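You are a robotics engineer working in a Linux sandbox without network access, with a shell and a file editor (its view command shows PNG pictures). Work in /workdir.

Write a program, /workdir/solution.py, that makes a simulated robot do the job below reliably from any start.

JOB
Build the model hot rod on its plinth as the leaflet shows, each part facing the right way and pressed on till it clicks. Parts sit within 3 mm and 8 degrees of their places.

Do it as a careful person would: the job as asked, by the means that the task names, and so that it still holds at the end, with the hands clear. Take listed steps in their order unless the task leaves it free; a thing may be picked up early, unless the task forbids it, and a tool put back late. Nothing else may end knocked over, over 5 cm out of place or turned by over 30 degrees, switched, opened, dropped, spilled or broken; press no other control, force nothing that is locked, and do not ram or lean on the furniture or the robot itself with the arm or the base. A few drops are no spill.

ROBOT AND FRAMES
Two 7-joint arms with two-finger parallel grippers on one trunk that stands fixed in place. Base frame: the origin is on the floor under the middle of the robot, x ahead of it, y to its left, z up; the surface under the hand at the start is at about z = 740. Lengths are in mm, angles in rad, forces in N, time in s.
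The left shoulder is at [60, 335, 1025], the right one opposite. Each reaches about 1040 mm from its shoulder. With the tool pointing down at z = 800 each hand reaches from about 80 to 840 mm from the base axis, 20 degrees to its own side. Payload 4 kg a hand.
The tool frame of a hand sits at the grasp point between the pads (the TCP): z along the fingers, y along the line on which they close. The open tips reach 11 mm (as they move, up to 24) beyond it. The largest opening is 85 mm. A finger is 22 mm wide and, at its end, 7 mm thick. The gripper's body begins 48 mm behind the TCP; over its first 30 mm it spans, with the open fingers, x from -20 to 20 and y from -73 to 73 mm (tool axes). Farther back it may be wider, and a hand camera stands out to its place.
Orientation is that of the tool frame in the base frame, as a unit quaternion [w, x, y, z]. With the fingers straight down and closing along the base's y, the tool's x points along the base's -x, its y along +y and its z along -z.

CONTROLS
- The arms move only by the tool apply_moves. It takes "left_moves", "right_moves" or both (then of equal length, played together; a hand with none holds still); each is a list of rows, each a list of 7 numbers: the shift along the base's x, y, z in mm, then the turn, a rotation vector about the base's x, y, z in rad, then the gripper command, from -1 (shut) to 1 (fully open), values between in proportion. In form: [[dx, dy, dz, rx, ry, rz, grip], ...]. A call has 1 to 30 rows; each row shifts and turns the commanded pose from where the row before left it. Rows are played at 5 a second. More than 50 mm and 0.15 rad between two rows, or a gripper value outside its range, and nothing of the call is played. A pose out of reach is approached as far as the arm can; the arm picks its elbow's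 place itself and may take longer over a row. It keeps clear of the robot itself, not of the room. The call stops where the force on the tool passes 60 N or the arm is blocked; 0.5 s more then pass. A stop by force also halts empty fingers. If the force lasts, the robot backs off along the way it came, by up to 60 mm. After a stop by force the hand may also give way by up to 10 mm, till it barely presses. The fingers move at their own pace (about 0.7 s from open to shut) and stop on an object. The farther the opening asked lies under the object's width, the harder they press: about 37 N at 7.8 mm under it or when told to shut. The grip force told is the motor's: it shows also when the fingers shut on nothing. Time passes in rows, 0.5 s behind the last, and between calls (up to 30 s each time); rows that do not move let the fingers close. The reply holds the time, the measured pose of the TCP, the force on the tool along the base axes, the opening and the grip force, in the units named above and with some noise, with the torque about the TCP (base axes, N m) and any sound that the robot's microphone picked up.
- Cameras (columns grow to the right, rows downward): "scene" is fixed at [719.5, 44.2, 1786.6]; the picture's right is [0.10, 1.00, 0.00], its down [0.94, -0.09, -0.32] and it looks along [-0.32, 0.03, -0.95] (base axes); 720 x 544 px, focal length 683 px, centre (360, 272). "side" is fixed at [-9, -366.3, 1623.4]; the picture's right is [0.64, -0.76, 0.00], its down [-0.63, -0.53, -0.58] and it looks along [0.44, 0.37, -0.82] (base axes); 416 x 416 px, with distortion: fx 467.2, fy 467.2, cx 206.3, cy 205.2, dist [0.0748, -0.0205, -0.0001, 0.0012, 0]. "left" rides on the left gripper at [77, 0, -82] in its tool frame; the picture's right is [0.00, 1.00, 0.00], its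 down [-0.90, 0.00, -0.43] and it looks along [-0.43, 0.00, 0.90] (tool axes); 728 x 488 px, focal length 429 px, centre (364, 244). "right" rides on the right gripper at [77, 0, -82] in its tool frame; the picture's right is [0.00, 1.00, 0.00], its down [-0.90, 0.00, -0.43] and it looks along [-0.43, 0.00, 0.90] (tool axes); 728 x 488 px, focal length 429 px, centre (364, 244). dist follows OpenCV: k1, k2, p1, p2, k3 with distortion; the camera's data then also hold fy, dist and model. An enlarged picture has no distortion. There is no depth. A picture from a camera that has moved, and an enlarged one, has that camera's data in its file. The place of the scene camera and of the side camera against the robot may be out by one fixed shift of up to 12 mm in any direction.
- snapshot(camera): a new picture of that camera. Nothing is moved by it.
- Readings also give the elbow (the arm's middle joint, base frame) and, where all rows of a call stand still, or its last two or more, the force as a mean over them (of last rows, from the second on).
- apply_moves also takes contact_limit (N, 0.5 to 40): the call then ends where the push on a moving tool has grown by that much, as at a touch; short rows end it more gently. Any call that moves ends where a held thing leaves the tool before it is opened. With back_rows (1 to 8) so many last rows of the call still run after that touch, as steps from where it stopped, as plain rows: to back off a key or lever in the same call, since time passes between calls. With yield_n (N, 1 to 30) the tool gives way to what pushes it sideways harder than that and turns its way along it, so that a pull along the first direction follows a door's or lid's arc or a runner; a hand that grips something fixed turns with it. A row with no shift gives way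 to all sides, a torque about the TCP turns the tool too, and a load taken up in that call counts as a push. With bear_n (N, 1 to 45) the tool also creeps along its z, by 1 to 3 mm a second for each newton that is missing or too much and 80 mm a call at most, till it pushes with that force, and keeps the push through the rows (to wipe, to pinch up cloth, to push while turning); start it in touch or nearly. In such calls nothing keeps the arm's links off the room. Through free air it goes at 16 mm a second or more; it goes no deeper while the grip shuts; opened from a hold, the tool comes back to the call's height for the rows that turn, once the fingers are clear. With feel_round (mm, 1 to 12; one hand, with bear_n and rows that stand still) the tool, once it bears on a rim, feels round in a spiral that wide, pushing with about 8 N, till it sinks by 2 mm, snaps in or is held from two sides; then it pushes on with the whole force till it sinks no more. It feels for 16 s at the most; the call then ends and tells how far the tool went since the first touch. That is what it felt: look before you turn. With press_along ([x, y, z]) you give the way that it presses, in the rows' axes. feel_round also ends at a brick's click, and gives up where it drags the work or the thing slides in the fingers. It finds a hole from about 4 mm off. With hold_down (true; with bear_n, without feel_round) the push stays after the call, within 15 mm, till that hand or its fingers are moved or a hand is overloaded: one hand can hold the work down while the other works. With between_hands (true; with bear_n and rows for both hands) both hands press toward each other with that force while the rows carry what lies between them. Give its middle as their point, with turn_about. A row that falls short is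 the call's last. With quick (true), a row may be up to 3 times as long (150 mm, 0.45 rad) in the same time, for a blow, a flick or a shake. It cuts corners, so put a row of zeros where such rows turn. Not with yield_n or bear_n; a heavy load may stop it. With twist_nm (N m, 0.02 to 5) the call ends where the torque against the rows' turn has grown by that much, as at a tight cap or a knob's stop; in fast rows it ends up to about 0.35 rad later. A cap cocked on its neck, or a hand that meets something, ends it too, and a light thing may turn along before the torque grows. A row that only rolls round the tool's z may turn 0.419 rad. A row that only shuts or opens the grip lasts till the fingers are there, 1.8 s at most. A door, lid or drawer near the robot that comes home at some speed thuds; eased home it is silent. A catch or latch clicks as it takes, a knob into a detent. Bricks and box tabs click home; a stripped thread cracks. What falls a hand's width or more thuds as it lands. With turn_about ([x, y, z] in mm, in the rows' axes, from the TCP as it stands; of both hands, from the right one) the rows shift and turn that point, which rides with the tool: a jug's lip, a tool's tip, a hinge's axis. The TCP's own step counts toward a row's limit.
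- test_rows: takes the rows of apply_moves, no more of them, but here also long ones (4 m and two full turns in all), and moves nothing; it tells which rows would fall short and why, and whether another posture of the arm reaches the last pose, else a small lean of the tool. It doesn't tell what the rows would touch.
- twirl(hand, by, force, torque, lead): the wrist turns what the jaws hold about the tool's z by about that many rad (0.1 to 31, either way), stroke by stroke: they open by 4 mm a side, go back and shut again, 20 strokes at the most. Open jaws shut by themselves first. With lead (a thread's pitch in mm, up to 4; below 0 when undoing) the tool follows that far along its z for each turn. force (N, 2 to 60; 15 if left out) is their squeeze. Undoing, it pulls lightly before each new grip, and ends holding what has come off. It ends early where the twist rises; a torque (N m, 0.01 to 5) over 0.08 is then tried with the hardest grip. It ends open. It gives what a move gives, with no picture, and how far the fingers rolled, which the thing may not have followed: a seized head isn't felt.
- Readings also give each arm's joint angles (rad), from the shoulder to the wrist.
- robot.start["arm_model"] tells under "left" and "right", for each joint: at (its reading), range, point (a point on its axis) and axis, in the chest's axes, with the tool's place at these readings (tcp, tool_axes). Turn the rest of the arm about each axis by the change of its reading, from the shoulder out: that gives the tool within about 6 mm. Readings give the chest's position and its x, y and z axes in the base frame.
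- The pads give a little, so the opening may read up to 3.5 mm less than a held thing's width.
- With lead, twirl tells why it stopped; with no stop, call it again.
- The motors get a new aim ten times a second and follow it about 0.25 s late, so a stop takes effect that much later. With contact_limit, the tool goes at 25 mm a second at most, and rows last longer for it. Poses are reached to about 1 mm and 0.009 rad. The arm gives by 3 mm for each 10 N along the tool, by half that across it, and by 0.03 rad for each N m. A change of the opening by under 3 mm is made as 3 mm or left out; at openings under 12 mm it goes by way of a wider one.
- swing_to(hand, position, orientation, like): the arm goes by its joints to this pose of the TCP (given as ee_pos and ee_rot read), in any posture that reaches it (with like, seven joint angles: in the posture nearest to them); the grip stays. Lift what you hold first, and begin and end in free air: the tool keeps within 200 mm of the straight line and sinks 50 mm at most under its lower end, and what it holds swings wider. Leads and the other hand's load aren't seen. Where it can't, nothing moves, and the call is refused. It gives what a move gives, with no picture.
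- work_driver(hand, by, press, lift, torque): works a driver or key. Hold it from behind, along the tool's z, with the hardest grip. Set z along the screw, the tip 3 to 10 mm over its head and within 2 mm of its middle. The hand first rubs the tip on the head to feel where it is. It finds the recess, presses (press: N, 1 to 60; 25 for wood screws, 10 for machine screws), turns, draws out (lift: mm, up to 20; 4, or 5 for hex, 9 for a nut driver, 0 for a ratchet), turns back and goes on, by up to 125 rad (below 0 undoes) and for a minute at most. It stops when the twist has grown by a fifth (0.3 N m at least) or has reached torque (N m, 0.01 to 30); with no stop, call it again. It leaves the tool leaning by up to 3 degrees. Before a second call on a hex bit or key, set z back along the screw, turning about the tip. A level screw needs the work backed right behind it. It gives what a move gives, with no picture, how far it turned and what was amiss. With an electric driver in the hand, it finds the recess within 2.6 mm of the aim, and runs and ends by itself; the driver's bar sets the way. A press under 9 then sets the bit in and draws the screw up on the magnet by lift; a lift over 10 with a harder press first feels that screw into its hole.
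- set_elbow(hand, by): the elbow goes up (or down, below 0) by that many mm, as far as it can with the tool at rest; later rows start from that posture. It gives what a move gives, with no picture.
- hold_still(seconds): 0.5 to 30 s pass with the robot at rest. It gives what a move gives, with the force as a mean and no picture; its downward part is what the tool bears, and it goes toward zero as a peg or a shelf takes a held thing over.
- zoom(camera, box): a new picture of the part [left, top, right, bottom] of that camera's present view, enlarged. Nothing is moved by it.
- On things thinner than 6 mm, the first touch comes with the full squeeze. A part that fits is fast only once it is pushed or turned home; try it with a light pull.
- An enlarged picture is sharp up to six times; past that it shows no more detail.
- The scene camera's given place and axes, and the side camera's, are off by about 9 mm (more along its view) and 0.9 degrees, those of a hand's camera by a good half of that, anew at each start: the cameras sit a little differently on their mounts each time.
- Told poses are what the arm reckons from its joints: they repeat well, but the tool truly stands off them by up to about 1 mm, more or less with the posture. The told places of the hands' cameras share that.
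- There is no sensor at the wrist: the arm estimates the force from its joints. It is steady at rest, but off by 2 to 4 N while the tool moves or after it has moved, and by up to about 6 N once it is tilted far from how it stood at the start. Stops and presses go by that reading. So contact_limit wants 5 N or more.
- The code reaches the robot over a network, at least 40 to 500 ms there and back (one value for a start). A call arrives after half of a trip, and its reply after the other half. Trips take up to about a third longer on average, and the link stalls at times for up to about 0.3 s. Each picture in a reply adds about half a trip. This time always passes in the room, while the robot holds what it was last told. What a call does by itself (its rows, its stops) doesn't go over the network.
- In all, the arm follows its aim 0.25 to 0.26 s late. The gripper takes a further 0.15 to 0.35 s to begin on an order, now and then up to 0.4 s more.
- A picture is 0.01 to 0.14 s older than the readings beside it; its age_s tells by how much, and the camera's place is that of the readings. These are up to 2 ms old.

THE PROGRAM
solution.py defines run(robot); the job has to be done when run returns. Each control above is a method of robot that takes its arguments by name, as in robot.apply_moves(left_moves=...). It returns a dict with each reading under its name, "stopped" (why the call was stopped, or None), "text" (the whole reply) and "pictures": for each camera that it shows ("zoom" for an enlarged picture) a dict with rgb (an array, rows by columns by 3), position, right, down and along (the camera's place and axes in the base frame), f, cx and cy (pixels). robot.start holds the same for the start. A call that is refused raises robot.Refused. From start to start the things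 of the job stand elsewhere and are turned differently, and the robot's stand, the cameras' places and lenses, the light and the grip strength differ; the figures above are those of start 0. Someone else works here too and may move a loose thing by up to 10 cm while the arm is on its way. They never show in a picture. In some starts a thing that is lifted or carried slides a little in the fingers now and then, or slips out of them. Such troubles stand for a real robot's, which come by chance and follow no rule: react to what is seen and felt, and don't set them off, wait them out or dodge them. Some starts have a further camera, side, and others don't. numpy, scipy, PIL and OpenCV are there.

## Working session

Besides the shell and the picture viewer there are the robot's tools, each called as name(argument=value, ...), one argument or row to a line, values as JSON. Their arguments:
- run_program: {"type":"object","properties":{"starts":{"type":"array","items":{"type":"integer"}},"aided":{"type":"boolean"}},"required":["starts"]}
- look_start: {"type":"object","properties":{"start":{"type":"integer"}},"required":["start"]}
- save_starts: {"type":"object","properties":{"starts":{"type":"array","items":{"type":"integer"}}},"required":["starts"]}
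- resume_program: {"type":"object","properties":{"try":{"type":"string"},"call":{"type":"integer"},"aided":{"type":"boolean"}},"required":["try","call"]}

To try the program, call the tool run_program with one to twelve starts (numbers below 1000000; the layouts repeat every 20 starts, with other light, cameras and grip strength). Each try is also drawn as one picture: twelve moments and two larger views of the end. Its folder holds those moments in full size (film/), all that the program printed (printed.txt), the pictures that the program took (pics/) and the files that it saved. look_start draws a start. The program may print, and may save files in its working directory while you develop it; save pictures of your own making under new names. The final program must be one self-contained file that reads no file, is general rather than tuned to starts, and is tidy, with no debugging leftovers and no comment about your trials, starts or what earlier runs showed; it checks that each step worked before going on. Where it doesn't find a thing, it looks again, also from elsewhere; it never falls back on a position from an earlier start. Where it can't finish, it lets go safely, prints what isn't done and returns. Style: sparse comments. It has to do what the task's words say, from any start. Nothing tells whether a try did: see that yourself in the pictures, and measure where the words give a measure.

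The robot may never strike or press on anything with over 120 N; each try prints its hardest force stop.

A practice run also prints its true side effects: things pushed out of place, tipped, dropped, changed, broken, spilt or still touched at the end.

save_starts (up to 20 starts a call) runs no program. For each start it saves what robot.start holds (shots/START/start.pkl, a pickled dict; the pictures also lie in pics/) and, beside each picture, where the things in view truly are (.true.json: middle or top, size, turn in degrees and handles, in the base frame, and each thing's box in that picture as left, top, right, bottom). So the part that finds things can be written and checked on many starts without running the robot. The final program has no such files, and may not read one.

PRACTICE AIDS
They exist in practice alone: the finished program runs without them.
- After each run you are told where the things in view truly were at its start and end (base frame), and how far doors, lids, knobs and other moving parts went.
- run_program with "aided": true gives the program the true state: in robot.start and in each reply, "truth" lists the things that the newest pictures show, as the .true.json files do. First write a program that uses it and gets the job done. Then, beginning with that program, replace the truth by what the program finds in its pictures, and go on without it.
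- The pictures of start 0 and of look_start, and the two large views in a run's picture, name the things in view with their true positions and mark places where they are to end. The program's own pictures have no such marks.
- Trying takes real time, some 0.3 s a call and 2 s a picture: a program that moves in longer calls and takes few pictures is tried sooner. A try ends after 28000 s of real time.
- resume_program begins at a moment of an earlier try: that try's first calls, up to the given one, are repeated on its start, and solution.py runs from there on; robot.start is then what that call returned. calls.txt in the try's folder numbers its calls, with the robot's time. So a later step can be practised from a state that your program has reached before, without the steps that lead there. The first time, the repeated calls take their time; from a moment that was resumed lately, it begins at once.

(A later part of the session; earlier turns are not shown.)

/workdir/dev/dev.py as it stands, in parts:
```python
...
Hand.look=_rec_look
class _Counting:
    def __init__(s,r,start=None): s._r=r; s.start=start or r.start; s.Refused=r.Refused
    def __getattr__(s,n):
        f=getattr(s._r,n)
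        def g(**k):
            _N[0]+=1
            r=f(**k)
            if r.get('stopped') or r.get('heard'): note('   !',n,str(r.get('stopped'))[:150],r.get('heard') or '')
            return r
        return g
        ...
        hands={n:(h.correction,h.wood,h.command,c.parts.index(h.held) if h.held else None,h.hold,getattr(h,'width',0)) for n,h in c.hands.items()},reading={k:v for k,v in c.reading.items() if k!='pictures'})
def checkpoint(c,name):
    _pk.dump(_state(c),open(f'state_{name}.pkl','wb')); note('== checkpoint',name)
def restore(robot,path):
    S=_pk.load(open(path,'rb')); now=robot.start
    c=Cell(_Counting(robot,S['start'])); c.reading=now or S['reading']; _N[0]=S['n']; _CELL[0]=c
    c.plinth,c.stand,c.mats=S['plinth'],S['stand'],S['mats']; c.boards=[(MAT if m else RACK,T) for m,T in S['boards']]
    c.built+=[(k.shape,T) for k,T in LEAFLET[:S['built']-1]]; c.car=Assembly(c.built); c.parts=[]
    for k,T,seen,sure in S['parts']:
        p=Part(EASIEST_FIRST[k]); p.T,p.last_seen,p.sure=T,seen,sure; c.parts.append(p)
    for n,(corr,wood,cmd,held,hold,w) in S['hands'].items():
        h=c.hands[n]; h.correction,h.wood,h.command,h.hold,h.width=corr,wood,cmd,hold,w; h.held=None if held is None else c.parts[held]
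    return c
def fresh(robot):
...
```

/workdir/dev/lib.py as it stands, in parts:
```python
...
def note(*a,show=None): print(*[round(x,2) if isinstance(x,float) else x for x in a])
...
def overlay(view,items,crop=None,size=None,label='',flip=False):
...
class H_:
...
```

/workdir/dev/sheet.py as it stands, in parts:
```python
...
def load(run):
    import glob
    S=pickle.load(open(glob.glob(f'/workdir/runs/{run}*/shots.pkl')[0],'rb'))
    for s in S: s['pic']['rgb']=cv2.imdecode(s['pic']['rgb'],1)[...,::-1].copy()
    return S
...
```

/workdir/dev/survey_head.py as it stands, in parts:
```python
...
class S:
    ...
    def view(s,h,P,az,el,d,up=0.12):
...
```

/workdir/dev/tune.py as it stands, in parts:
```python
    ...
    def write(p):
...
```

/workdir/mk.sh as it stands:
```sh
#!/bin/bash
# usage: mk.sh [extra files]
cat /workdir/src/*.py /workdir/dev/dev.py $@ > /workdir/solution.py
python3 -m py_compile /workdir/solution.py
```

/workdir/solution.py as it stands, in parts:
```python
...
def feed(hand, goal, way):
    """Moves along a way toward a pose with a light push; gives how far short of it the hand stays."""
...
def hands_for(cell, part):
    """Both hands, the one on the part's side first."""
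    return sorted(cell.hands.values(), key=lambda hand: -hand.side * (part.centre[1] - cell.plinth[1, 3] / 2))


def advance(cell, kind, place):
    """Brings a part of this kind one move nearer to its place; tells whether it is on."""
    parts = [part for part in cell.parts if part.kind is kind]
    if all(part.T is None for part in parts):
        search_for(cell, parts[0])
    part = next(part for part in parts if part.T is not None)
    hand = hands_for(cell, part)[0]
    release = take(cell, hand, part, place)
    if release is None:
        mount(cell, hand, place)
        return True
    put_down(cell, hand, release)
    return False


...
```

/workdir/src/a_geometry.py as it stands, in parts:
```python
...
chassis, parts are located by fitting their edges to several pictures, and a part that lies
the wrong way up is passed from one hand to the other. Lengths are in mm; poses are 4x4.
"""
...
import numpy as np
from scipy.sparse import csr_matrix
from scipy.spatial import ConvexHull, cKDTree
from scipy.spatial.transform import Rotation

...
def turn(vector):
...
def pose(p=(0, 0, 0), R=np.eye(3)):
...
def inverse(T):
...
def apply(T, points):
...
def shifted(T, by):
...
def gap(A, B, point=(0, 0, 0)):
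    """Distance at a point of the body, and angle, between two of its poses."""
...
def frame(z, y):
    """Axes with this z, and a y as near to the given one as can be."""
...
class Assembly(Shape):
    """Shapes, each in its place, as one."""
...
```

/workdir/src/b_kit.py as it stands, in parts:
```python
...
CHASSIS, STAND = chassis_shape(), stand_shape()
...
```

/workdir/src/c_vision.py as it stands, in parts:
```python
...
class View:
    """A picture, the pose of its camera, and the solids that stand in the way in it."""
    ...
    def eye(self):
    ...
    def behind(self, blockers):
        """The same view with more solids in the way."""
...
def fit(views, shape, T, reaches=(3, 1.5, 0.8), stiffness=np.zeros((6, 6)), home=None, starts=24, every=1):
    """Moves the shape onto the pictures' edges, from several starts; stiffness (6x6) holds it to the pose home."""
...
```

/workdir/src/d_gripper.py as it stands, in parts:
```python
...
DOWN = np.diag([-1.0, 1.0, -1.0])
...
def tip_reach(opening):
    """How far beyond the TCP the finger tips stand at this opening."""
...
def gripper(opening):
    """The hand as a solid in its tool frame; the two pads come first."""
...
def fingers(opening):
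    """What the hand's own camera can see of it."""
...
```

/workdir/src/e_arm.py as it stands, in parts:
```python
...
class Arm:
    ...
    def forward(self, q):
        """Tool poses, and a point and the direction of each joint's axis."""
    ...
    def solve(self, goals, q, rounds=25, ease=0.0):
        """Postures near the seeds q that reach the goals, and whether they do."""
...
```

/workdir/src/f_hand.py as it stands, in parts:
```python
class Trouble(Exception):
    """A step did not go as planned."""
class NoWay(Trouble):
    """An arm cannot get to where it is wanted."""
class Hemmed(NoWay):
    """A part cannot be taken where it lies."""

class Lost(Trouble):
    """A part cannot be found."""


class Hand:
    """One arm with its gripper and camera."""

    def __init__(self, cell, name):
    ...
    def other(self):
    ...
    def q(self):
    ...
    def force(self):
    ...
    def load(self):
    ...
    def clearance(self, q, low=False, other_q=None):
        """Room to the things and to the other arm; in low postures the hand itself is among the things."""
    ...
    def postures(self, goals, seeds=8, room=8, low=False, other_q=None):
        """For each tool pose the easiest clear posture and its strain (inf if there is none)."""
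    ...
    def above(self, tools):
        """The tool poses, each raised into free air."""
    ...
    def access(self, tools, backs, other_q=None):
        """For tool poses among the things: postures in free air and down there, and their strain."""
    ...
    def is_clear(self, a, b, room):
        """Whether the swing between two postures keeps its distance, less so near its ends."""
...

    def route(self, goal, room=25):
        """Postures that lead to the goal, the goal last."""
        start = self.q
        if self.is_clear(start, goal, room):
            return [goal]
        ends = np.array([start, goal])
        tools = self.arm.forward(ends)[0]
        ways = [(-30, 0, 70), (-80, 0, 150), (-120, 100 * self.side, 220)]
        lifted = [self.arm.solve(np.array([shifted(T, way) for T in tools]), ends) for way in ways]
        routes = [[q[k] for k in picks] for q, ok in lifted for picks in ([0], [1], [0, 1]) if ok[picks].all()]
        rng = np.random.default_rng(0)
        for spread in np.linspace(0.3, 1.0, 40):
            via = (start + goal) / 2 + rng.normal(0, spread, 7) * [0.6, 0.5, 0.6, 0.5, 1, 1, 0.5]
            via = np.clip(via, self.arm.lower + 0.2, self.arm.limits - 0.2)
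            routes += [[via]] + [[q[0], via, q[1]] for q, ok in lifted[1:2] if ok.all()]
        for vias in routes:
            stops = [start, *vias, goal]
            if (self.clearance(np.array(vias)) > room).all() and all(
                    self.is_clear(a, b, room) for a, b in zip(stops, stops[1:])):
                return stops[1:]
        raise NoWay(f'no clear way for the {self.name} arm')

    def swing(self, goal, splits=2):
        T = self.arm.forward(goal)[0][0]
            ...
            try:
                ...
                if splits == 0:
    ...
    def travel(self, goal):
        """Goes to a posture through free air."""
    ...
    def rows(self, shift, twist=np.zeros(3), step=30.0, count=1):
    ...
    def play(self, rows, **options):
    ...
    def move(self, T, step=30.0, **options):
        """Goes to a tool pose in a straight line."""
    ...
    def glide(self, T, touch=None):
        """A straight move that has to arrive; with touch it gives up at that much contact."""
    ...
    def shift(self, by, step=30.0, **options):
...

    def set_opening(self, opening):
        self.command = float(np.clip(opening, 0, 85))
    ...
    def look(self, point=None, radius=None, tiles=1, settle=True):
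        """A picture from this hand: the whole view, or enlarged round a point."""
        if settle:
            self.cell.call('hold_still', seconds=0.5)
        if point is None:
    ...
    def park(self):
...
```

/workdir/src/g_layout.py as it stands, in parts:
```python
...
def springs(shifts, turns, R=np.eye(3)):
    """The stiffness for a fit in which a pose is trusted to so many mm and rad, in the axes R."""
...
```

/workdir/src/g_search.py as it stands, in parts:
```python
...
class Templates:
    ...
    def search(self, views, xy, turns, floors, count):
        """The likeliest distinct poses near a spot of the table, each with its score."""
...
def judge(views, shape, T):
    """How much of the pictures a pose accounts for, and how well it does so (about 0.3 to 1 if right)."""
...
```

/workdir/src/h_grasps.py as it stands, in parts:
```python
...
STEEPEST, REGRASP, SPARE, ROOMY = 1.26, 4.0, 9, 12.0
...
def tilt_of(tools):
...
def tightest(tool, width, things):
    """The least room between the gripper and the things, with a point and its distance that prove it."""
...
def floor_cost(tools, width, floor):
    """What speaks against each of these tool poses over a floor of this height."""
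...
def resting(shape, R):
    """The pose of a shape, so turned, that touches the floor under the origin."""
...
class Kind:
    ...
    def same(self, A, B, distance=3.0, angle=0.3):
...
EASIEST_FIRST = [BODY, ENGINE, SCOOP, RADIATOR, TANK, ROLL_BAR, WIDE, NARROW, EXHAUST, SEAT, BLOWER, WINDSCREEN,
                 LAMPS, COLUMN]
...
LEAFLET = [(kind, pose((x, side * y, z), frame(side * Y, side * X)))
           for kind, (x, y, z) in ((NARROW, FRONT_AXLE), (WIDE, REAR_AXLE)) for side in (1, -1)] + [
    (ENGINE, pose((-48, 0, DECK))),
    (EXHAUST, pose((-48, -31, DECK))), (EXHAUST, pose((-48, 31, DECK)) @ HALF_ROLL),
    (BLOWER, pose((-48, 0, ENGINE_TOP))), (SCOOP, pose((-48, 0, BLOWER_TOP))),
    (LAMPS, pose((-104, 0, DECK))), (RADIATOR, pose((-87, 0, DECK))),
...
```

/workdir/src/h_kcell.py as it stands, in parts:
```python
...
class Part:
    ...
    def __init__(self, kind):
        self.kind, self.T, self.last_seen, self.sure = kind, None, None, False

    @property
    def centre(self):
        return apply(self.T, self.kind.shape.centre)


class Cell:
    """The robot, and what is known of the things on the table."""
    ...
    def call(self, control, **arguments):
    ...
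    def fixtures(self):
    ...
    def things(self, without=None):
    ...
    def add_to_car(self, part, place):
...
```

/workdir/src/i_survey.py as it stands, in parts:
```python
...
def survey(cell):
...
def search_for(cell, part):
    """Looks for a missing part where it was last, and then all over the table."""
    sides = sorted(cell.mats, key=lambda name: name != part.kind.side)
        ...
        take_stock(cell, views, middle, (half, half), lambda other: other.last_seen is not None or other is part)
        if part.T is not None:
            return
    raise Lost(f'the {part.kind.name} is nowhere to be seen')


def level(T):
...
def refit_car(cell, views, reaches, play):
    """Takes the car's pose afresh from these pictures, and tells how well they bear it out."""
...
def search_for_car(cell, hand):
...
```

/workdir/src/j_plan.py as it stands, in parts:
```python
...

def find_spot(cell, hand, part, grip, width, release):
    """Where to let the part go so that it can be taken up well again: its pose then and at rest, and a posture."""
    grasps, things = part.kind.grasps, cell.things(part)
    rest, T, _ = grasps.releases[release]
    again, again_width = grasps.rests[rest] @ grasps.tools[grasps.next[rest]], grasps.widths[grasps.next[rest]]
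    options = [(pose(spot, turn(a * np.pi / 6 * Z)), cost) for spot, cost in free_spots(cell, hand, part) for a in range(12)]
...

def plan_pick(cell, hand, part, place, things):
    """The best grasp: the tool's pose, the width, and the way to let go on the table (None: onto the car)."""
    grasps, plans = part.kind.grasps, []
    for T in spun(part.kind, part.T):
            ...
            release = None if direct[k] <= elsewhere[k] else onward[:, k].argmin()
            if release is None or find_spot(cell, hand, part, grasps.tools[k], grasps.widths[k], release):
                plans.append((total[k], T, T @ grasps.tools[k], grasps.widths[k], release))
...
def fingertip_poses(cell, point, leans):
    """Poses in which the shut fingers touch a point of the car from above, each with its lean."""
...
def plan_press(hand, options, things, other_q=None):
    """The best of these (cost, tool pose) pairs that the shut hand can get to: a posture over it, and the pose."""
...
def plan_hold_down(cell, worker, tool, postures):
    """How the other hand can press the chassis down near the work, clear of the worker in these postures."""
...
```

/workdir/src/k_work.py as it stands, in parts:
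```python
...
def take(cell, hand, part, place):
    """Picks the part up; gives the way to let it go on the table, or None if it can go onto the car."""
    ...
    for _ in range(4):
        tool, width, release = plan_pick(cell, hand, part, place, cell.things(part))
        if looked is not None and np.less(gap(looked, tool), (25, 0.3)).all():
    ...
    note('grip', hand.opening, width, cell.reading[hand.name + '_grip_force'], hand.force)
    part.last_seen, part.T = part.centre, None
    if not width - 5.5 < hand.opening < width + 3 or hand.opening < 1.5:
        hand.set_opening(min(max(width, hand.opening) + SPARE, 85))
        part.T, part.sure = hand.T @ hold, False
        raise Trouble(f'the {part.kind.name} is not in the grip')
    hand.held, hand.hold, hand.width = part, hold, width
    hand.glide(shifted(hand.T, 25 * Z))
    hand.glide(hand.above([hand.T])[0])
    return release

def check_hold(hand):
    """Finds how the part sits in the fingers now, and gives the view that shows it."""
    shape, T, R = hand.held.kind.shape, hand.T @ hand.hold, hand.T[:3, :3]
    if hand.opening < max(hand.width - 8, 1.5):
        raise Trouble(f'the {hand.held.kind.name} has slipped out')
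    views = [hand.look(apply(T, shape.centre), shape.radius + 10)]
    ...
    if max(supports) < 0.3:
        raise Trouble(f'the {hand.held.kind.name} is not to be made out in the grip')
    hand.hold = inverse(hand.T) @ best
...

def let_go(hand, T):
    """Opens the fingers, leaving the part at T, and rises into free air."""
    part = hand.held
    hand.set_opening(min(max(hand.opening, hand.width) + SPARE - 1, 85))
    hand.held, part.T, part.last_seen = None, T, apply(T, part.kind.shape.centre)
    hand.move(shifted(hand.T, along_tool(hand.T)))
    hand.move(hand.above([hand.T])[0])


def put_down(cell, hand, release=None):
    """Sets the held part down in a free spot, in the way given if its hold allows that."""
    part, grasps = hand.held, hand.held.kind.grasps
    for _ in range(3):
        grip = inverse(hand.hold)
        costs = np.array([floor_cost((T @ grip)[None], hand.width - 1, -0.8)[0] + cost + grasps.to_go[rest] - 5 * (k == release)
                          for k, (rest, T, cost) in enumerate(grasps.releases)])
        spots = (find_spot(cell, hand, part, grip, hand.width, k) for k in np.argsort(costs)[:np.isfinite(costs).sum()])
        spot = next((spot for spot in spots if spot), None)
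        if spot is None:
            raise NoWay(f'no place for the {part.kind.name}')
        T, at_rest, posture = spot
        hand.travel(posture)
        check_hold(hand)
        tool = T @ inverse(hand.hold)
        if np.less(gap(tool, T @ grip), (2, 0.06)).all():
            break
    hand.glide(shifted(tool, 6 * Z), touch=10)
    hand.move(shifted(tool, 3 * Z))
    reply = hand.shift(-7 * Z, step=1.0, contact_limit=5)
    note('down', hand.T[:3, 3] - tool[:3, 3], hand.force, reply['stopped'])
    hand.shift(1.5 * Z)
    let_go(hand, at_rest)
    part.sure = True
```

```bash
cd /workdir && cat > dev/lg.sh <<'EOF'
#!/bin/bash
# usage: lg.sh run [pattern]
grep -v 'the force on the tool changed by as much' /workdir/runs/$1*/log.txt | sed 's/  */ /g; s/\[ /[/g; s/\. / /g; s/\.\]/]/g' | cut -c1-${W:-200} | grep -E "${2:-.}"
EOF
chmod +x dev/lg.sh; dev/lg.sh 014
```

```text
174 t306 r53 v0 plan narrow wheel left 15.35 up [1 0 -0] tilt 14.82 w 39.90 room 12.00 [1 0 0]
182 t317 r59 v2 examine narrow wheel 1.02 (2.49 0.04) (278 275 243 81 59 54)
182 t317 r59 v2 plan narrow wheel left 15.13 up [1 -0 0] tilt 15.24 w 39.90 room 12.00 [1 0 0]
187 t327 r63 v2 grip 39.20 39.90 36.40 [-0.5 -0.8 -0.7]
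193 t338 r73 v3 hold (0.67 0.69) 0.69 [-0.45 0.23 -0.45] [-0.01 0.23 0.01]
204 t360 r84 v3 plan narrow wheel left 4.42 up [1 0 0] tilt 0.00 w 39.70 room 12.00 None
212 t368 r89 v5 examine narrow wheel 0.97 (1.33 0.02) (246 244 238 83 76 20)
212 t368 r89 v5 plan narrow wheel left 4.37 up [1 0 -0] tilt 0.20 w 39.70 room 12.00 None
217 t377 r93 v5 grip 39.20 39.70 37.00 [1 -0.1 0.6]
223 t385 r98 v6 hold (0.71 0.75) 0.75 [-0.26 -0.33 -0.76] [-0.01 -0.21 -0.07]
224 t385 r99 v7 car 0.52 [0.38 0.16 -1.53] [-0.02 -0.15 -0.07]
224 t385 r99 v7 room 6.14 tilt 0.38
224 t385 r100 v7 press plan 4.33 0.69 31.48
230 t399 r107 v7 fed 1.08 [0.48 -0.46 1.08] [-0.3 0.4 0.4]
231 t401 r108 v7 helper bears [-11 -10 38]
235 t407 r113 v8 hold (0.76 0.74) 0.76 [0.22 -0.15 0.16] [-0 -0.06 -0 ]
236 t407 r114 v9 car 0.61 [0.05 0.14 2.1 ] [0.05 0.09 -0.07]
239 t411 r116 v9 off [-0.16 0.36 0.07] [-1.4 0.1 0.2]
242 t418 r122 v9 fed 1.56 [-1.56 -0.12 -0.34] [-0.6 -0.3 1.3]
247 t422 r127 v9 ! apply_moves None snap
247 t424 r127 v9 press [1.8 4.9 7.6 10.7 11.7] [-13.1 -2.4 2.7] [1.9 0.2 0.4] 39.20
249 t426 r129 v9 eased [-2 -2 1.5]
256 t435 r135 v10 mounted narrow wheel True 0.92 [-0.1 0.3 -0.1][-0 -0 0]
256 t435 r135 v10 == checkpoint m2
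257 t438 r137 v10 plan wide wheel right 4.30 up [1 0 0] tilt 7.35 w 49.70 room 12.00 None
265 t450 r142 v12 examine wide wheel 1.04 (1.69 0.03) (438 157 135 129 118 92)
265 t450 r142 v12 plan wide wheel right 4.02 up [1 0 0] tilt 7.27 w 49.70 room 12.00 None
270 t459 r146 v12 grip 48.80 49.70 36.40 [0.6 0.6 -0.2]
275 t467 r151 v13 hold (0.76 0.75) 0.76 [-0.29 0 -0.31] [-0.02 0.1 -0.11]
276 t467 r151 v14 car 0.49 [-1.1 -3.3 -0.5] [-0 0.05 0.02]
276 t467 r151 v14 room 9.12 tilt 7.48
276 t467 r152 v14 press plan 4.04 0.73 31.50
282 t481 r159 v14 fed -1.95 [0.43 0.35 -1.95] [3.6 -0.6 1.7]
283 t483 r161 v14 helper bears [-8 6.3 38 ]
287 t490 r166 v15 hold (0.76 0.75) 0.76 [0.22 -0.14 0.05] [0.03 -0.04 0.1 ]
288 t490 r167 v16 car 0.53 [0.77 0.08 0.2 ] [-0 -0.01 -0.08]
291 t493 r169 v16 off [0.5 -0.12 0.99] [0.7 -2.2 -0.1]
293 t500 r174 v16 fed 2.50 [2.5 -0.36 0.79] [4.5 2.7 -0.6]
298 t505 r178 v16 ! apply_moves None snap
298 t506 r178 v16 press [7.8 11.4 14.5 15.7 17.4] [18.1 7.4 -3.5] [-1.5 0 0.3] 48.80
299 t508 r179 v16 eased [2.4 2.6 -0.2]
306 t515 r183 v17 mounted wide wheel True 0.99 [0.5 0.2 0.8][0 0 0]
306 t515 r183 v17 == checkpoint m3
308 t521 r186 v17 plan wide wheel right 3.25 up [1 0 -0] tilt 0.01 w 49.70 room 12.00 None
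315 t531 r190 v19 examine wide wheel 0.92 (1.56 0.13) (327 326 155 147 91 38)
315 t531 r190 v19 plan wide wheel right 3.12 up [1 0 -0] tilt 0.13 w 49.70 room 12.00 None
320 t541 r193 v19 grip 48.80 49.70 36.50 [1.3 0.1 -0.6]
326 t547 r198 v20 hold (0.36 0.57) 0.57 [-1.34 1 0.32] [0.02 0.37 0.59]
327 t547 r198 v21 car 0.56 [1.02 1.09 0.43] [-0.01 0.01 -0.04]
327 t547 r198 v21 room 8.99 tilt 0.41
327 t547 r199 v21 press plan 4.71 0.44 31.51
332 t559 r206 v21 fed -1.59 [0.17 -0.43 -1.59] [-0.2 1.1 5.4]
333 t561 r207 v21 helper bears [-8.5 6.1 37.2]
337 t568 r214 v22 hold (0.58 0.68) 0.68 [1 0.4 -1.11] [-0.01 -0.25 -0.03]
338 t568 r214 v23 car 0.62 [-0.3 -0.29 -0.08] [0.02 -0.02 0.14]
341 t571 r216 v23 off [0.98 1.25 0.44] [1.2 0.4 -2.3]
343 t577 r220 v23 fed 1.42 [-1.42 0.56 0.13] [-6.9 -1.1 0.5]
346 t580 r223 v23 ! apply_moves None snap
346 t581 r223 v23 press [11.2 14.1 14 ] [-12.8 -2.7 1.3] [1.5 -0.6 0 ] 48.80
348 t584 r225 v23 eased [1.5 -2.3 -1.8]
355 t591 r229 v24 mounted wide wheel True 0.95 [0.2 -0 -0.2][-0 -0 -0]
355 t591 r229 v24 == checkpoint m4
357 t595 r233 v24 plan engine block left 3.03 up [-0 0.02 1 ] tilt 0.92 w 39.49 room 12.00 None
365 t606 r238 v26 examine engine block 0.73 (2.58 0.03) (374 374 317 228 200 174)
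365 t606 r238 v26 plan engine block left 2.97 up [-0.02 0 1 ] tilt 1.31 w 39.49 room 12.00 None
370 t616 r242 v26 grip 0.00 39.49 26.50 [0.3 -1 -0.5]
```

```bash
cd /workdir && cat >> dev/lib.py <<'EOF'
_src=open('/workdir/dev/dev.py').read()
exec(_src[_src.index('class _Counting'):_src.index('def checkpoint')]); exec(_src[_src.index('def restore'):]); import pickle as _pk; _N=[0]; _CELL=[None]
class NoRobot:
    start=None; Refused=RuntimeError
def state(run,name): return restore(NoRobot(),glob.glob(f'/workdir/runs/{run}*/state_{name}.pkl')[0])
def _all(f):
    out=[]
    with open(f,'rb') as h:
        while True:
            try: out.append(pickle.load(h))
            except EOFError: return out
def views_of(run):
    d=glob.glob(f'/workdir/runs/{run}*')[0]; R=_all(d+'/views.pkl'); cache={}
    def get(k):
        if k not in cache:
            s=R[k]; v=View(dict(s['pic'],rgb=cv2.imdecode(s['pic']['rgb'],1)[...,::-1]),s['corr']); v.hand=H_(s['hand']); v.hand.correction=s['corr']
            if s['wood'] is not None: v.hand.wood=s['wood']
            v.tool=s['tool']; v.rec=s; v.number=k
            v.blockers=[(fingers(round(s['opening'])),s['tool']),(gripper(round(s['other'][1])),s['other'][0])]; cache[k]=v
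        return cache[k]
    return get,R,(_all(d+'/fits.pkl') if os.path.exists(d+'/fits.pkl') else [])
KIND={k.name:k for k in EASIEST_FIRST}
@lru_cache(None)
def car_of(n): return Assembly([(CHASSIS,np.eye(4))]+[(k.shape,T) for k,T in LEAFLET[:n-1]])
def grid_of(ims,cols,out):
    h,w=ims[0].shape[:2]; ims=ims+[np.zeros_like(ims[0])]*(-len(ims)%cols)
    cv2.imwrite(out,np.vstack([np.hstack(ims[i:i+cols]) for i in range(0,len(ims),cols)])[...,::-1])
EOF
cat > dev/sf.py <<'EOF'
# show fits: sf.py run regex [size] [cols] [from] [to]
import sys,re; sys.path.insert(0,'/workdir/dev')
from lib import *
get,R,F=views_of(sys.argv[1]); size=int(sys.argv[3]) if len(sys.argv)>3 else 320; cols=int(sys.argv[4]) if len(sys.argv)>4 else 4
a=int(sys.argv[5]) if len(sys.argv)>5 else 0; b=int(sys.argv[6]) if len(sys.argv)>6 else 9999
ims=[]
for tag,ks,name,T,line in F:
    if re.search(sys.argv[2],line+' '+name):
        for k in ks:
            if a<=k<=b:
                v=get(k); sh=KIND[name].shape if name!='car' else car_of(v.rec['built'])
                if name=='car': ims.append(cv2.resize(overlay(v,[(sh,T)],label=f'{k} car'),(size*3//2,size))[:,size//4:size//4+size])
                else: ims.append(overlay(v,[(sh,T)],float(os.environ.get('CROP',1.4)),size,f'{k} {tag} {name}'))
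print(len(ims)); grid_of(ims[:40],cols,'/workdir/pics/sf.png')
EOF
cat > /tmp/t.py <<'EOF'
import sys; sys.path.insert(0,'/workdir/dev')
from lib import *
c=state('013','m1'); h=c.hands['right']
print(h.T[:3,3],h.other.T[:3,3],h.clearance(h.q[None]))
T=h.above([shifted(h.T,30*Z)]); q,ok=h.arm.solve(T,h.q[None]); print(T[0,:3,3],ok,h.clearance(q))
c.reading['right_joint angles']=q[0].tolist(); c.reading['right_ee_pos']=T[0,:3,3].tolist()
goals=[pose([300,-450,1030], turn(a * Z) @ DOWN) for a in np.arange(8) * np.pi / 4]
qq,cost=h.postures(np.array(goals),seeds=5,room=25); print(cost)
for k in np.argsort(cost)[:3]:
    print(h.clearance(np.linspace(h.q,qq[k],12)))
    try: print(h.route(qq[k]))
    except NoWay as e: print(e)
EOF
python3 /tmp/t.py
```

```text
[511.9 118.3 860.1] [575.3 155.2 855.2] [19.25]
[511.9 118.3 890.1] [ True] [16.48]
[1.14 0.88 0.97 1.07 1.16 1.25 1.35 1.64]
[ 16.48 -28.86 -32.91 -18.16  16.25  73.97 127.65 143.79 173.69 178.18 176.63 184.78]
[array([ 0.47,  0.32, -0.47,  2.  , -1.15,  1.11, -1.88]), array([-0.34, -0.07,  0.12,  1.98,  0.01,  1.23, -1.9 ])]
[ 16.48 -29.05 -33.6  -15.81  23.32  83.21 128.48 144.42 174.06 176.98 176.17 184.78]
[array([ 0.49,  0.32, -0.45,  2.  , -1.15,  1.11, -1.49]), array([-0.29, -0.07,  0.16,  1.98,  0.01,  1.23, -1.12])]
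[ 16.48 -29.45 -34.54 -19.04  26.55  77.28 130.27 146.05 175.67 176.76 176.46 184.78]
no clear way for the right arm
```

```bash
cd /workdir && python3 - <<'EOF'
p='src/f_hand.py'; s=open(p).read()
i=s.index('    def route('); j=s.index('    def swing(')
s=s[:i]+'''    def detours(self, ends):
        """Postures to pass through: the ends drawn back in several ways, and others at random."""
        ways = np.array([(-30, 0, 70), (-80, 0, 150), (0, 120, 30), (-120, 100, 220), (-60, 260, 120)]) * (1, self.side, 1)
        goals = np.array([shifted(T, way) for T in self.arm.forward(ends)[0] for way in ways])
        drawn, reached = self.arm.solve(goals, np.repeat(ends, len(ways), 0))
        scatter = np.random.default_rng(0).normal(size=(50, 7)) * np.linspace(0.3, 1, 50)[:, None]
        others = ends.mean(0) + scatter * [0.6, 0.5, 0.6, 0.5, 1, 1, 0.5]
        return np.vstack([drawn[reached], np.clip(others, self.arm.lower + 0.2, self.arm.limits - 0.2)])

    def route(self, goal, room=25):
        """Postures that lead to the goal, the goal last."""
        ends = np.array([self.q, goal])
        if self.is_clear(*ends, room):
            return [goal]
        vias = self.detours(ends)
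        stops, clear = np.vstack([ends, vias[self.clearance(vias) > room]]), set()
        lengths = np.linalg.norm((stops[:, None] - stops) * [1, 1, 1, 1, 0.6, 0.6, 0.3], axis=2) + 0.2
        while (after := dijkstra(lengths, indices=1, return_predecessors=True)[1])[0] >= 0:
            path = [0]
            while path[-1] != 1 and ((leg := (path[-1], after[path[-1]])) in clear or self.is_clear(*stops[list(leg)], room)):
                clear.add(leg)
                path.append(leg[1])
            if path[-1] == 1:
                return stops[path[1:]]
            lengths[leg] = lengths[leg[::-1]] = 0
        raise NoWay(f'no clear way for the {self.name} arm')

'''+s[j:]
s=s.replace('''class Lost(Trouble):
    """A part cannot be found."""
''','''class Lost(Trouble):
    """A part cannot be found."""


class Unclear(Trouble):
    """A picture does not show how a part is held."""
''')
s=s.replace('''    @property
    def load(self):''','''    @property
    def is_empty(self):
        return self.opening < max(self.width - 8, 1.5)

    @property
    def load(self):''')
s=s.replace('''    def set_opening(self''','''    def feed(self, goal, way):
        """Moves along a way toward a pose with a light push; gives how far short of it the hand stays."""
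        short = np.inf
        for _ in range(5):
            last, short = short, (goal[:3, 3] - self.T[:3, 3]) @ way
            if short < 1.2 or last - short < 0.8:
                break
            self.shift((short + 2) * way, step=1.0, contact_limit=6)
        note('fed', short, self.T[:3, 3] - goal[:3, 3], self.force)
        return short

    def withdraw(self):
        """Rises into free air; an empty hand first backs out along its fingers."""
        if not self.held and self.above([self.T])[0, 2, 3] > self.T[2, 3] + 15:
            self.move(self.T @ pose(-40 * Z), step=10.0)
        self.move(self.above([self.T])[0])

    def set_opening(self''')
open(p,'w').write(s)
p='src/a_geometry.py'; s=open(p).read()
s=s.replace("from scipy.sparse import csr_matrix\n","from scipy.sparse import csr_matrix\nfrom scipy.sparse.csgraph import dijkstra\n")
s=s.replace("the wrong way up is passed from one hand to the other.","the wrong way up is turned over on the table.")
open(p,'w').write(s)

p='src/j_plan.py'; s=open(p).read()
s=s.replace('''def find_spot(cell, hand, part, grip, width, release):''','''def find_spot(cell, hand, part, grip, width, rest, T):''')
s=s.replace('''    rest, T, _ = grasps.releases[release]
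    again''','''    again''')
s=s.replace("find_spot(cell, hand, part, grasps.tools[k], grasps.widths[k], release)","find_spot(cell, hand, part, grasps.tools[k], grasps.widths[k], *grasps.releases[release][:2])")
s=s.replace("def plan_pick(cell, hand, part, place, things):","def plan_pick(cell, hand, part, place):")
s=s.replace("grasps, plans = part.kind.grasps, []","grasps, things, plans = part.kind.grasps, cell.things(part), []")
open(p,'w').write(s)

p='src/k_work.py'; s=open(p).read()
s=s.replace("plan_pick(cell, hand, part, place, cell.things(part))","plan_pick(cell, hand, part, place)")
s=s.replace('''    part.last_seen, part.T = part.centre, None
    if not width - 5.5 < hand.opening < width + 3 or hand.opening < 1.5:
        hand.set_opening(min(max(width, hand.opening) + SPARE, 85))
        part.T, part.sure = hand.T @ hold, False
        raise Trouble(f'the {part.kind.name} is not in the grip')
    hand.held, hand.hold, hand.width = part, hold, width
    hand.glide(shifted(hand.T, 25 * Z))
    hand.glide(hand.above([hand.T])[0])
''','''    part.sure = False
    if not max(width - 5.5, 1.5) < hand.opening < width + 3:
        hand.set_opening(min(max(width, hand.opening) + SPARE, 85))
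        raise Trouble(f'the {part.kind.name} is not in the grip')
    part.last_seen, part.T = part.centre, None
    hand.held, hand.hold, hand.width = part, hold, width
    hand.glide(shifted(hand.T, 25 * Z))
    hand.glide(hand.above([hand.T])[0])
''')
s=s.replace("    if hand.opening < max(hand.width - 8, 1.5):\n","    if hand.is_empty:\n")
s=s.replace("raise Trouble(f'the {hand.held.kind.name} is not to be made out in the grip')","raise Unclear(f'the {hand.held.kind.name} is not to be made out in the grip')")
i=s.index('def let_go')
s=s[:i]+'''def let_go(hand, T):
    """Opens the fingers and leaves the part at T."""
    part = hand.held
    hand.set_opening(min(max(hand.opening, hand.width) + SPARE - 1, 85))
    hand.held, part.T, part.last_seen = None, T, apply(T, part.kind.shape.centre)
    hand.withdraw()


def choose_spot(cell, hand, release):
    """A spot for the held part, to lie in the way given if its hold allows that, or at last just as it hangs."""
    part, grasps, grip = hand.held, hand.held.kind.grasps, inverse(hand.hold)
    costs = np.array([floor_cost((T @ grip)[None], hand.width - 1, -0.8)[0] + cost + grasps.to_go[rest] - 5 * (k == release)
                      for k, (rest, T, cost) in enumerate(grasps.releases)])
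    hanging = resting(part.kind.shape, DOWN @ hand.hold[:3, :3])
    hanging[2, 3] += max(tip_reach(hand.width) + 2 - (hanging @ grip)[2, 3], 0)
    ways = [grasps.releases[k][:2] for k in np.argsort(costs)[:np.isfinite(costs).sum()]]
    for rest, T in ways + [(np.argmax([T[2, :3] @ hanging[2, :3] for T in grasps.rests]), hanging)]:
        if spot := find_spot(cell, hand, part, grip, hand.width, rest, T):
            return spot
    raise NoWay(f'no place for the {part.kind.name}')


def put_down(cell, hand, release=None):
    part = hand.held
    for _ in range(3):
        T, at_rest, posture = choose_spot(cell, hand, release)
        planned = T @ inverse(hand.hold)
        hand.travel(posture)
        try:
            check_hold(hand)
            part.sure = True
        except Unclear:
            part.sure = False
        tool = T @ inverse(hand.hold)
        if np.less(gap(tool, planned), (2, 0.06)).all():
            break
    hand.glide(shifted(tool, (6 if part.sure else 30) * Z), touch=10)
    hand.feed(shifted(tool, -1.5 * Z), -Z)
    hand.shift(1.5 * Z)
    let_go(hand, at_rest)
'''
open(p,'w').write(s)
EOF
cat > src/l_mount.py <<'EOF'


# ---------------------------------------------------------------- putting the parts on

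STIFFNESS, ENTRY = 1.9, 9.0


def seat_pose(cell, hand, place, out=0.0):
    """The tool's pose at which the held part stands so far out from its place."""
    return cell.plinth @ place @ pose(out * Z) @ inverse(hand.hold)


def sight(cell, hand, play):
    """Takes the hold and the car's pose afresh from where the hand is; tells whether the car is there."""
    views = [view.behind(hand.load) for view in (check_hold(hand), hand.look(settle=False))]
    return refit_car(cell, views, (2, 1, 0.6) if play < 3 else (7, 3, 1.5, 0.8), play)


def bring_over(cell, hand, place):
    """Carries the held part over its place; gives the postures that the arm will need from there."""
    kind = hand.held.kind
    hand.other.park()
    for _ in range(4):
        seat = seat_pose(cell, hand, place)
        high, low, strain = hand.access(seat[None], (kind.depth + ENTRY) * (cell.plinth @ place)[:3, 2])
        if not np.isfinite(strain[0]):
            raise NoWay(f'the place of the {kind.name} is out of reach')
        hand.travel(high[0])
        if not sight(cell, hand, 8):
            search_for_car(cell, hand)
        elif np.less(gap(seat, seat_pose(cell, hand, place)), (5, 0.1)).all():
            return np.vstack([high, low, (high + low) / 2])
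    raise Trouble('the car does not stay in its place')


def engage(cell, hand, place):
    """Slides the held part onto its peg or axle; gives the force that the hand read before the touch."""
    kind = hand.held.kind
    hand.glide(hand.above([seat_pose(cell, hand, place, kind.depth + ENTRY)])[0])
    hand.glide(seat_pose(cell, hand, place, kind.depth + ENTRY), touch=10)
    for _ in range(3):
        if not sight(cell, hand, 2):
            raise Trouble('the car is not to be made out')
        seat, way = seat_pose(cell, hand, place), -(cell.plinth @ place)[:3, 2]
        room = tightest(seat, hand.width, cell.things())[0]
        if room < 0.3:
            raise Trouble(f'the fingers have no room to put the {kind.name} on')
        for out in (6, 4, 2):
            hand.move(shifted(seat, -(kind.depth + out) * way))
        note('off', hand.T[:3, 3] - seat[:3, 3] + (kind.depth + 2) * way, hand.force, 'room', room, 'tilt', np.degrees(tilt_of(seat)))
        unloaded, cell.clicked = hand.force, False
        if hand.feed(seat, way) > 3:
            r = hand.play(hand.rows(np.zeros(3), count=3), bear_n=12, feel_round=3, press_along=way.tolist())
            note('FELT', hand.T[:3, 3] - seat[:3, 3], hand.force, r['text'][-300:])
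        if cell.clicked or (seat[:3, 3] - hand.T[:3, 3]) @ way < 3:
            return unloaded
        hand.shift(-(kind.depth + ENTRY) * way, step=5.0)
        hand.move(shifted(seat, -(kind.depth + ENTRY) * way))
    raise Trouble(f'the {kind.name} does not go onto its peg')


def press(cell, hand, way, unloaded, most):
    """Pushes harder step by step till the part clicks or the push grows no more, then eases off."""
    pushes, start = [], hand.T[:3, 3]
    while len(pushes) < 14 and not cell.clicked:
        hand.shift(2.2 * way, step=0.75)
        pushes.append((unloaded - hand.force) @ way)
        if pushes[-1] > most or (len(pushes) > 3 and pushes[-1] - pushes[-3] < 1.5):
            break
    note('press', np.array(pushes), hand.force, hand.T[:3, 3] - start, hand.opening)
    for _ in range(3):
        push = (unloaded - hand.force) @ way
        if push > 2.5:
            hand.shift(-push / STIFFNESS * way, step=2.0)


def touch(hand, tool, way):
    """Sets the shut fingers lightly against the car; gives the force that the hand read before."""
    hand.glide(shifted(tool, -12 * way), touch=10)
    hand.move(shifted(tool, -8 * way))
    unloaded = hand.force
    if hand.feed(tool, way) > 6:
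        raise Trouble(f'something is in the way of the {hand.name} hand')
    return unloaded


def hold_down(cell, worker, place, postures):
    helper = worker.other
    posture, tool = plan_hold_down(cell, worker, seat_pose(cell, worker, place), postures)
    helper.set_opening(0)
    helper.travel(posture)
    touch(helper, tool, -Z)
    helper.play(helper.rows(np.zeros(3), count=8), bear_n=38, press_along=[0, 0, -1], hold_down=True)
    if helper.force[2] < 20:
        raise Trouble('the chassis is not held down')


def press_home(cell, hand, part):
    """Presses a part that sits on its peg with the shut fingers: their tips, or for a wheel their sides."""
    crown, way = apply(part.T, part.kind.crown), -part.T[:3, 2]
    hand.set_opening(0)
    if part.kind.round:
        tool = pose(crown - 11 * way + (tip_reach(0) - 7) * Z, frame(-Z, hand.T[:3, 1]))
        hand.glide(hand.above([shifted(tool, -12 * way)])[0])
    else:
        options = [(8 * lean ** 2, T) for T, lean in fingertip_poses(cell, crown, (0.2, 0.4))]
        posture, tool = plan_press(hand, options, cell.things())
        hand.travel(posture)
    press(cell, hand, way, touch(hand, tool, way), 36)
    hand.withdraw()


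def mount(cell, hand, place):
    part, kind = hand.held, hand.held.kind
    postures = bring_over(cell, hand, place)
    if kind.round:
        hold_down(cell, hand, place, postures)
    unloaded = engage(cell, hand, place)
    press(cell, hand, -(cell.plinth @ place)[:3, 2], unloaded, 30)
    let_go(hand, cell.plinth @ place)
    if not cell.clicked:
        press_home(cell, hand, part)
    if kind.round:
        hand.other.withdraw()
    views = [hand.look(part.centre, kind.shape.radius + 15).behind(cell.fixtures())]
    T = fit(views, kind.shape, part.T, (3, 1.5, 0.8), springs(2, 0.1))
    in_place = judge(views, kind.shape, T)[1] > 0.3 and kind.same(T, part.T, 2.0, 0.07)
    note('MOUNTED', kind.name, cell.clicked, judge(views, kind.shape, T)[1], inverse(part.T) @ T, show=(views, kind.shape, T))
    if not (cell.clicked or in_place):
        part.T, part.sure = T, False
        raise Trouble(f'the {kind.name} has not clicked on')
    cell.add_to_car(part, place)
EOF
cat > src/m_run.py <<'EOF'


# ---------------------------------------------------------------- the job

def hands_for(cell, part):
    """Both hands, the one on the part's side first."""
    return sorted(cell.hands.values(), key=lambda hand: -hand.side * (part.centre[1] - cell.plinth[1, 3] / 2))


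def take_any(cell, parts, place):
    """Takes one of these parts with either hand; gives the hand and the way to let go, or None."""
    for rank, part in itertools.product((0, 1), parts):
        hand = hands_for(cell, part)[rank]
        try:
            return hand, take(cell, hand, part, place)
        except NoWay as trouble:
            note('noway', trouble)
    return None


def advance(cell, kind, place):
    """Brings a part of this kind one move nearer to its place; tells whether it is on."""
    for part in cell.parts:
        if part.T is None and not part.given_up:
            search_for(cell, part)
    parts = [part for part in cell.parts if part.kind is kind]
    if all(part.T is None for part in parts) and not search_for(cell, parts[0]):
        raise Lost(f'the {kind.name} is nowhere to be seen')
    parts = [part for part in parts if part.T is not None]
    if taken := take_any(cell, parts, place):
        if taken[1] is None:
            mount(cell, taken[0], place)
            return True
    else:
        others = [part for part in cell.parts if part.T is not None and part is not parts[0]]
        others.sort(key=lambda part: np.linalg.norm(part.centre - parts[0].centre) - part.kind.shape.radius)
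        taken = take_any(cell, others[:3], None)
        if not taken:
            raise Hemmed(f'no way to take the {kind.name}')
    put_down(cell, *taken)
    return False


def recover(cell):
    """Brings both hands back into free air, and puts down what they still hold."""
    cell.call('hold_still', seconds=1.0)
    for hand in sorted(cell.hands.values(), key=lambda hand: not hand.held):
        if hand.held and hand.is_empty:
            hand.held.last_seen, hand.held = hand.T[:3, 3], None
        hand.withdraw()
    for hand in cell.hands.values():
        if hand.held:
            hand.other.park()
            put_down(cell, hand)


def build(cell, kind, place):
    upset = False
    for _ in range(16):
        try:
            if upset:
                recover(cell)
                upset = False
            if advance(cell, kind, place):
                return
        except Lost:
            raise
        except (Trouble, cell.robot.Refused) as trouble:
            note('TROUBLE', trouble)
            upset = True
    raise Trouble(f'the {kind.name} could not be put on')
EOF
python3 - <<'EOF'
p='/workdir/src/i_survey.py'; s=open(p).read()
s=s.replace('''        if part.T is not None:
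            return
    raise Lost(f'the {part.kind.name} is nowhere to be seen')
''','''        if part.T is not None:
            break
    part.given_up = part.T is None
    return not part.given_up
''')
s=s.replace('''"""Looks for a missing part where it was last, and then all over the table."""''','''"""Looks for a missing part where it was last, and then all over the table; tells whether it is found."""''')
open(p,'w').write(s)
p='/workdir/src/h_kcell.py'; s=open(p).read()
s=s.replace("self.kind, self.T, self.last_seen, self.sure = kind, None, None, False","self.kind, self.T, self.last_seen = kind, None, None\n        self.sure = self.given_up = False")
open(p,'w').write(s)
EOF
cat > dev/xr.py <<'EOF'
FROM=None
def run(robot):
    if FROM: c=restore(robot,FROM)
    else:
        c=fresh(robot); survey(c); checkpoint(c,'m0')
    for n in range(len(c.built)-1,len(LEAFLET)):
        build(c,*LEAFLET[n])
        checkpoint(c,'m%d'%(n+1))
    for h in c.hands.values(): h.park()
EOF
cat > dev/from.sh <<'EOF'
#!/bin/bash
# usage: from.sh run state
f=$(ls /workdir/runs/$1*/state_$2.pkl); echo "FROM='$f'" > /tmp/from.py; /workdir/mk.sh /workdir/dev/xr.py /tmp/from.py $3; grep "checkpoint $2\$" $(dirname $f)/log.txt; echo $f
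EOF
chmod +x dev/from.sh; python3 /tmp/t.py | tail -5; dev/from.sh 014 m4
```

```text
[[ 0.04  0.54 -1.12  2.11 -1.01  0.39 -1.79]
 [-0.29 -0.07  0.16  1.98  0.01  1.23 -1.12]]
[ 16.48 -29.45 -34.54 -19.04  26.55  77.28 130.27 146.05 175.67 176.76 176.46 184.78]
[[ 0.08  0.54 -1.09  2.12 -1.01  0.39 -1.4 ]
 [-0.21 -0.08  0.24  1.99  0.02  1.23 -0.34]]
355 t591 r229 v24 == checkpoint m4
/workdir/runs/014_start0/state_m4.pkl
```

resume_program(
  try="014_start0",
  call=355,
)

```text
start 0: the program crashed; ended at 1806 s after 759 calls; force stops 0; side effects: none; picture: runs/015_start0/film.png
truly, at the start (base frame, mm): chassis plinth middle [520.0, 70.0, 767.0], turned -90.0 degrees; narrow wheel middle [339.0, 421.0, 768.0], turned -87.0 degrees; narrow wheel middle [344.0, 331.0, 768.0], turned -87.0 degrees; wide wheel middle [361.0, -154.0, 773.0], turned -96.0 degrees; wide wheel middle [352.0, -244.0, 773.0], turned -96.0 degrees; engine block middle [435.0, 259.0, 766.0], turned -139.0 degrees; ribbed blower middle [642.0, 350.0, 750.0], turned 82.0 degrees; air scoop middle [445.0, 495.0, 751.0], turned -164.0 degrees; radiator middle [604.0, 292.0, 754.0], turned -126.0 degrees; headlamp bar middle [438.0, 370.0, 754.0], turned 88.0 degrees; exhaust stack middle [522.0, 415.0, 765.0], turned 90.0 degrees; exhaust stack middle [567.0, 408.0, 755.0], turned -1.0 degrees; car body middle [438.0, -210.0, 766.0], turned 43.0 degrees; bucket seat middle [567.0, -323.0, 759.0], turned -173.0 degrees; bucket seat middle [400.0, -278.0, 755.0], turned -12.0 degrees; steering column middle [431.0, -326.0, 754.0], turned -89.0 degrees
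truly, at the end (base frame, mm): chassis plinth middle [523.0, 72.0, 767.0], turned -90.0 degrees; narrow wheel middle [482.0, 161.0, 777.0], turned -90.0 degrees; narrow wheel middle [566.0, 160.0, 777.0], turned -90.0 degrees; wide wheel middle [479.0, -3.0, 782.0], turned -90.0 degrees; wide wheel middle [567.0, -4.0, 782.0], turned -90.0 degrees; engine block middle [523.0, 117.0, 806.0], turned -91.0 degrees; ribbed blower middle [523.0, 125.0, 828.0], turned -91.0 degrees; air scoop middle [523.0, 121.0, 842.0], turned -91.0 degrees; radiator middle [604.0, 292.0, 754.0], turned -125.0 degrees; headlamp bar middle [465.0, 314.0, 754.0], turned 90.0 degrees; exhaust stack middle [557.0, 120.0, 806.0], turned -90.0 degrees; exhaust stack middle [490.0, 121.0, 805.0], turned 90.0 degrees; car body middle [438.0, -210.0, 766.0], turned 43.0 degrees; bucket seat middle [567.0, -323.0, 759.0], turned -173.0 degrees; bucket seat middle [400.0, -278.0, 755.0], turned -12.0 degrees; steering column middle [431.0, -326.0, 754.0], turned -89.0 degrees
Traceback (most recent call last):
  File "solution.py", line 2355, in run
    build(c,*LEAFLET[n])
    ~~~~~^^^^^^^^^^^^^^^
  File "solution.py", line 2293, in build
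    raise Trouble(f'the {kind.name} could not be put on')
<run_path>.Trouble: the headlamp bar could not be put on
```

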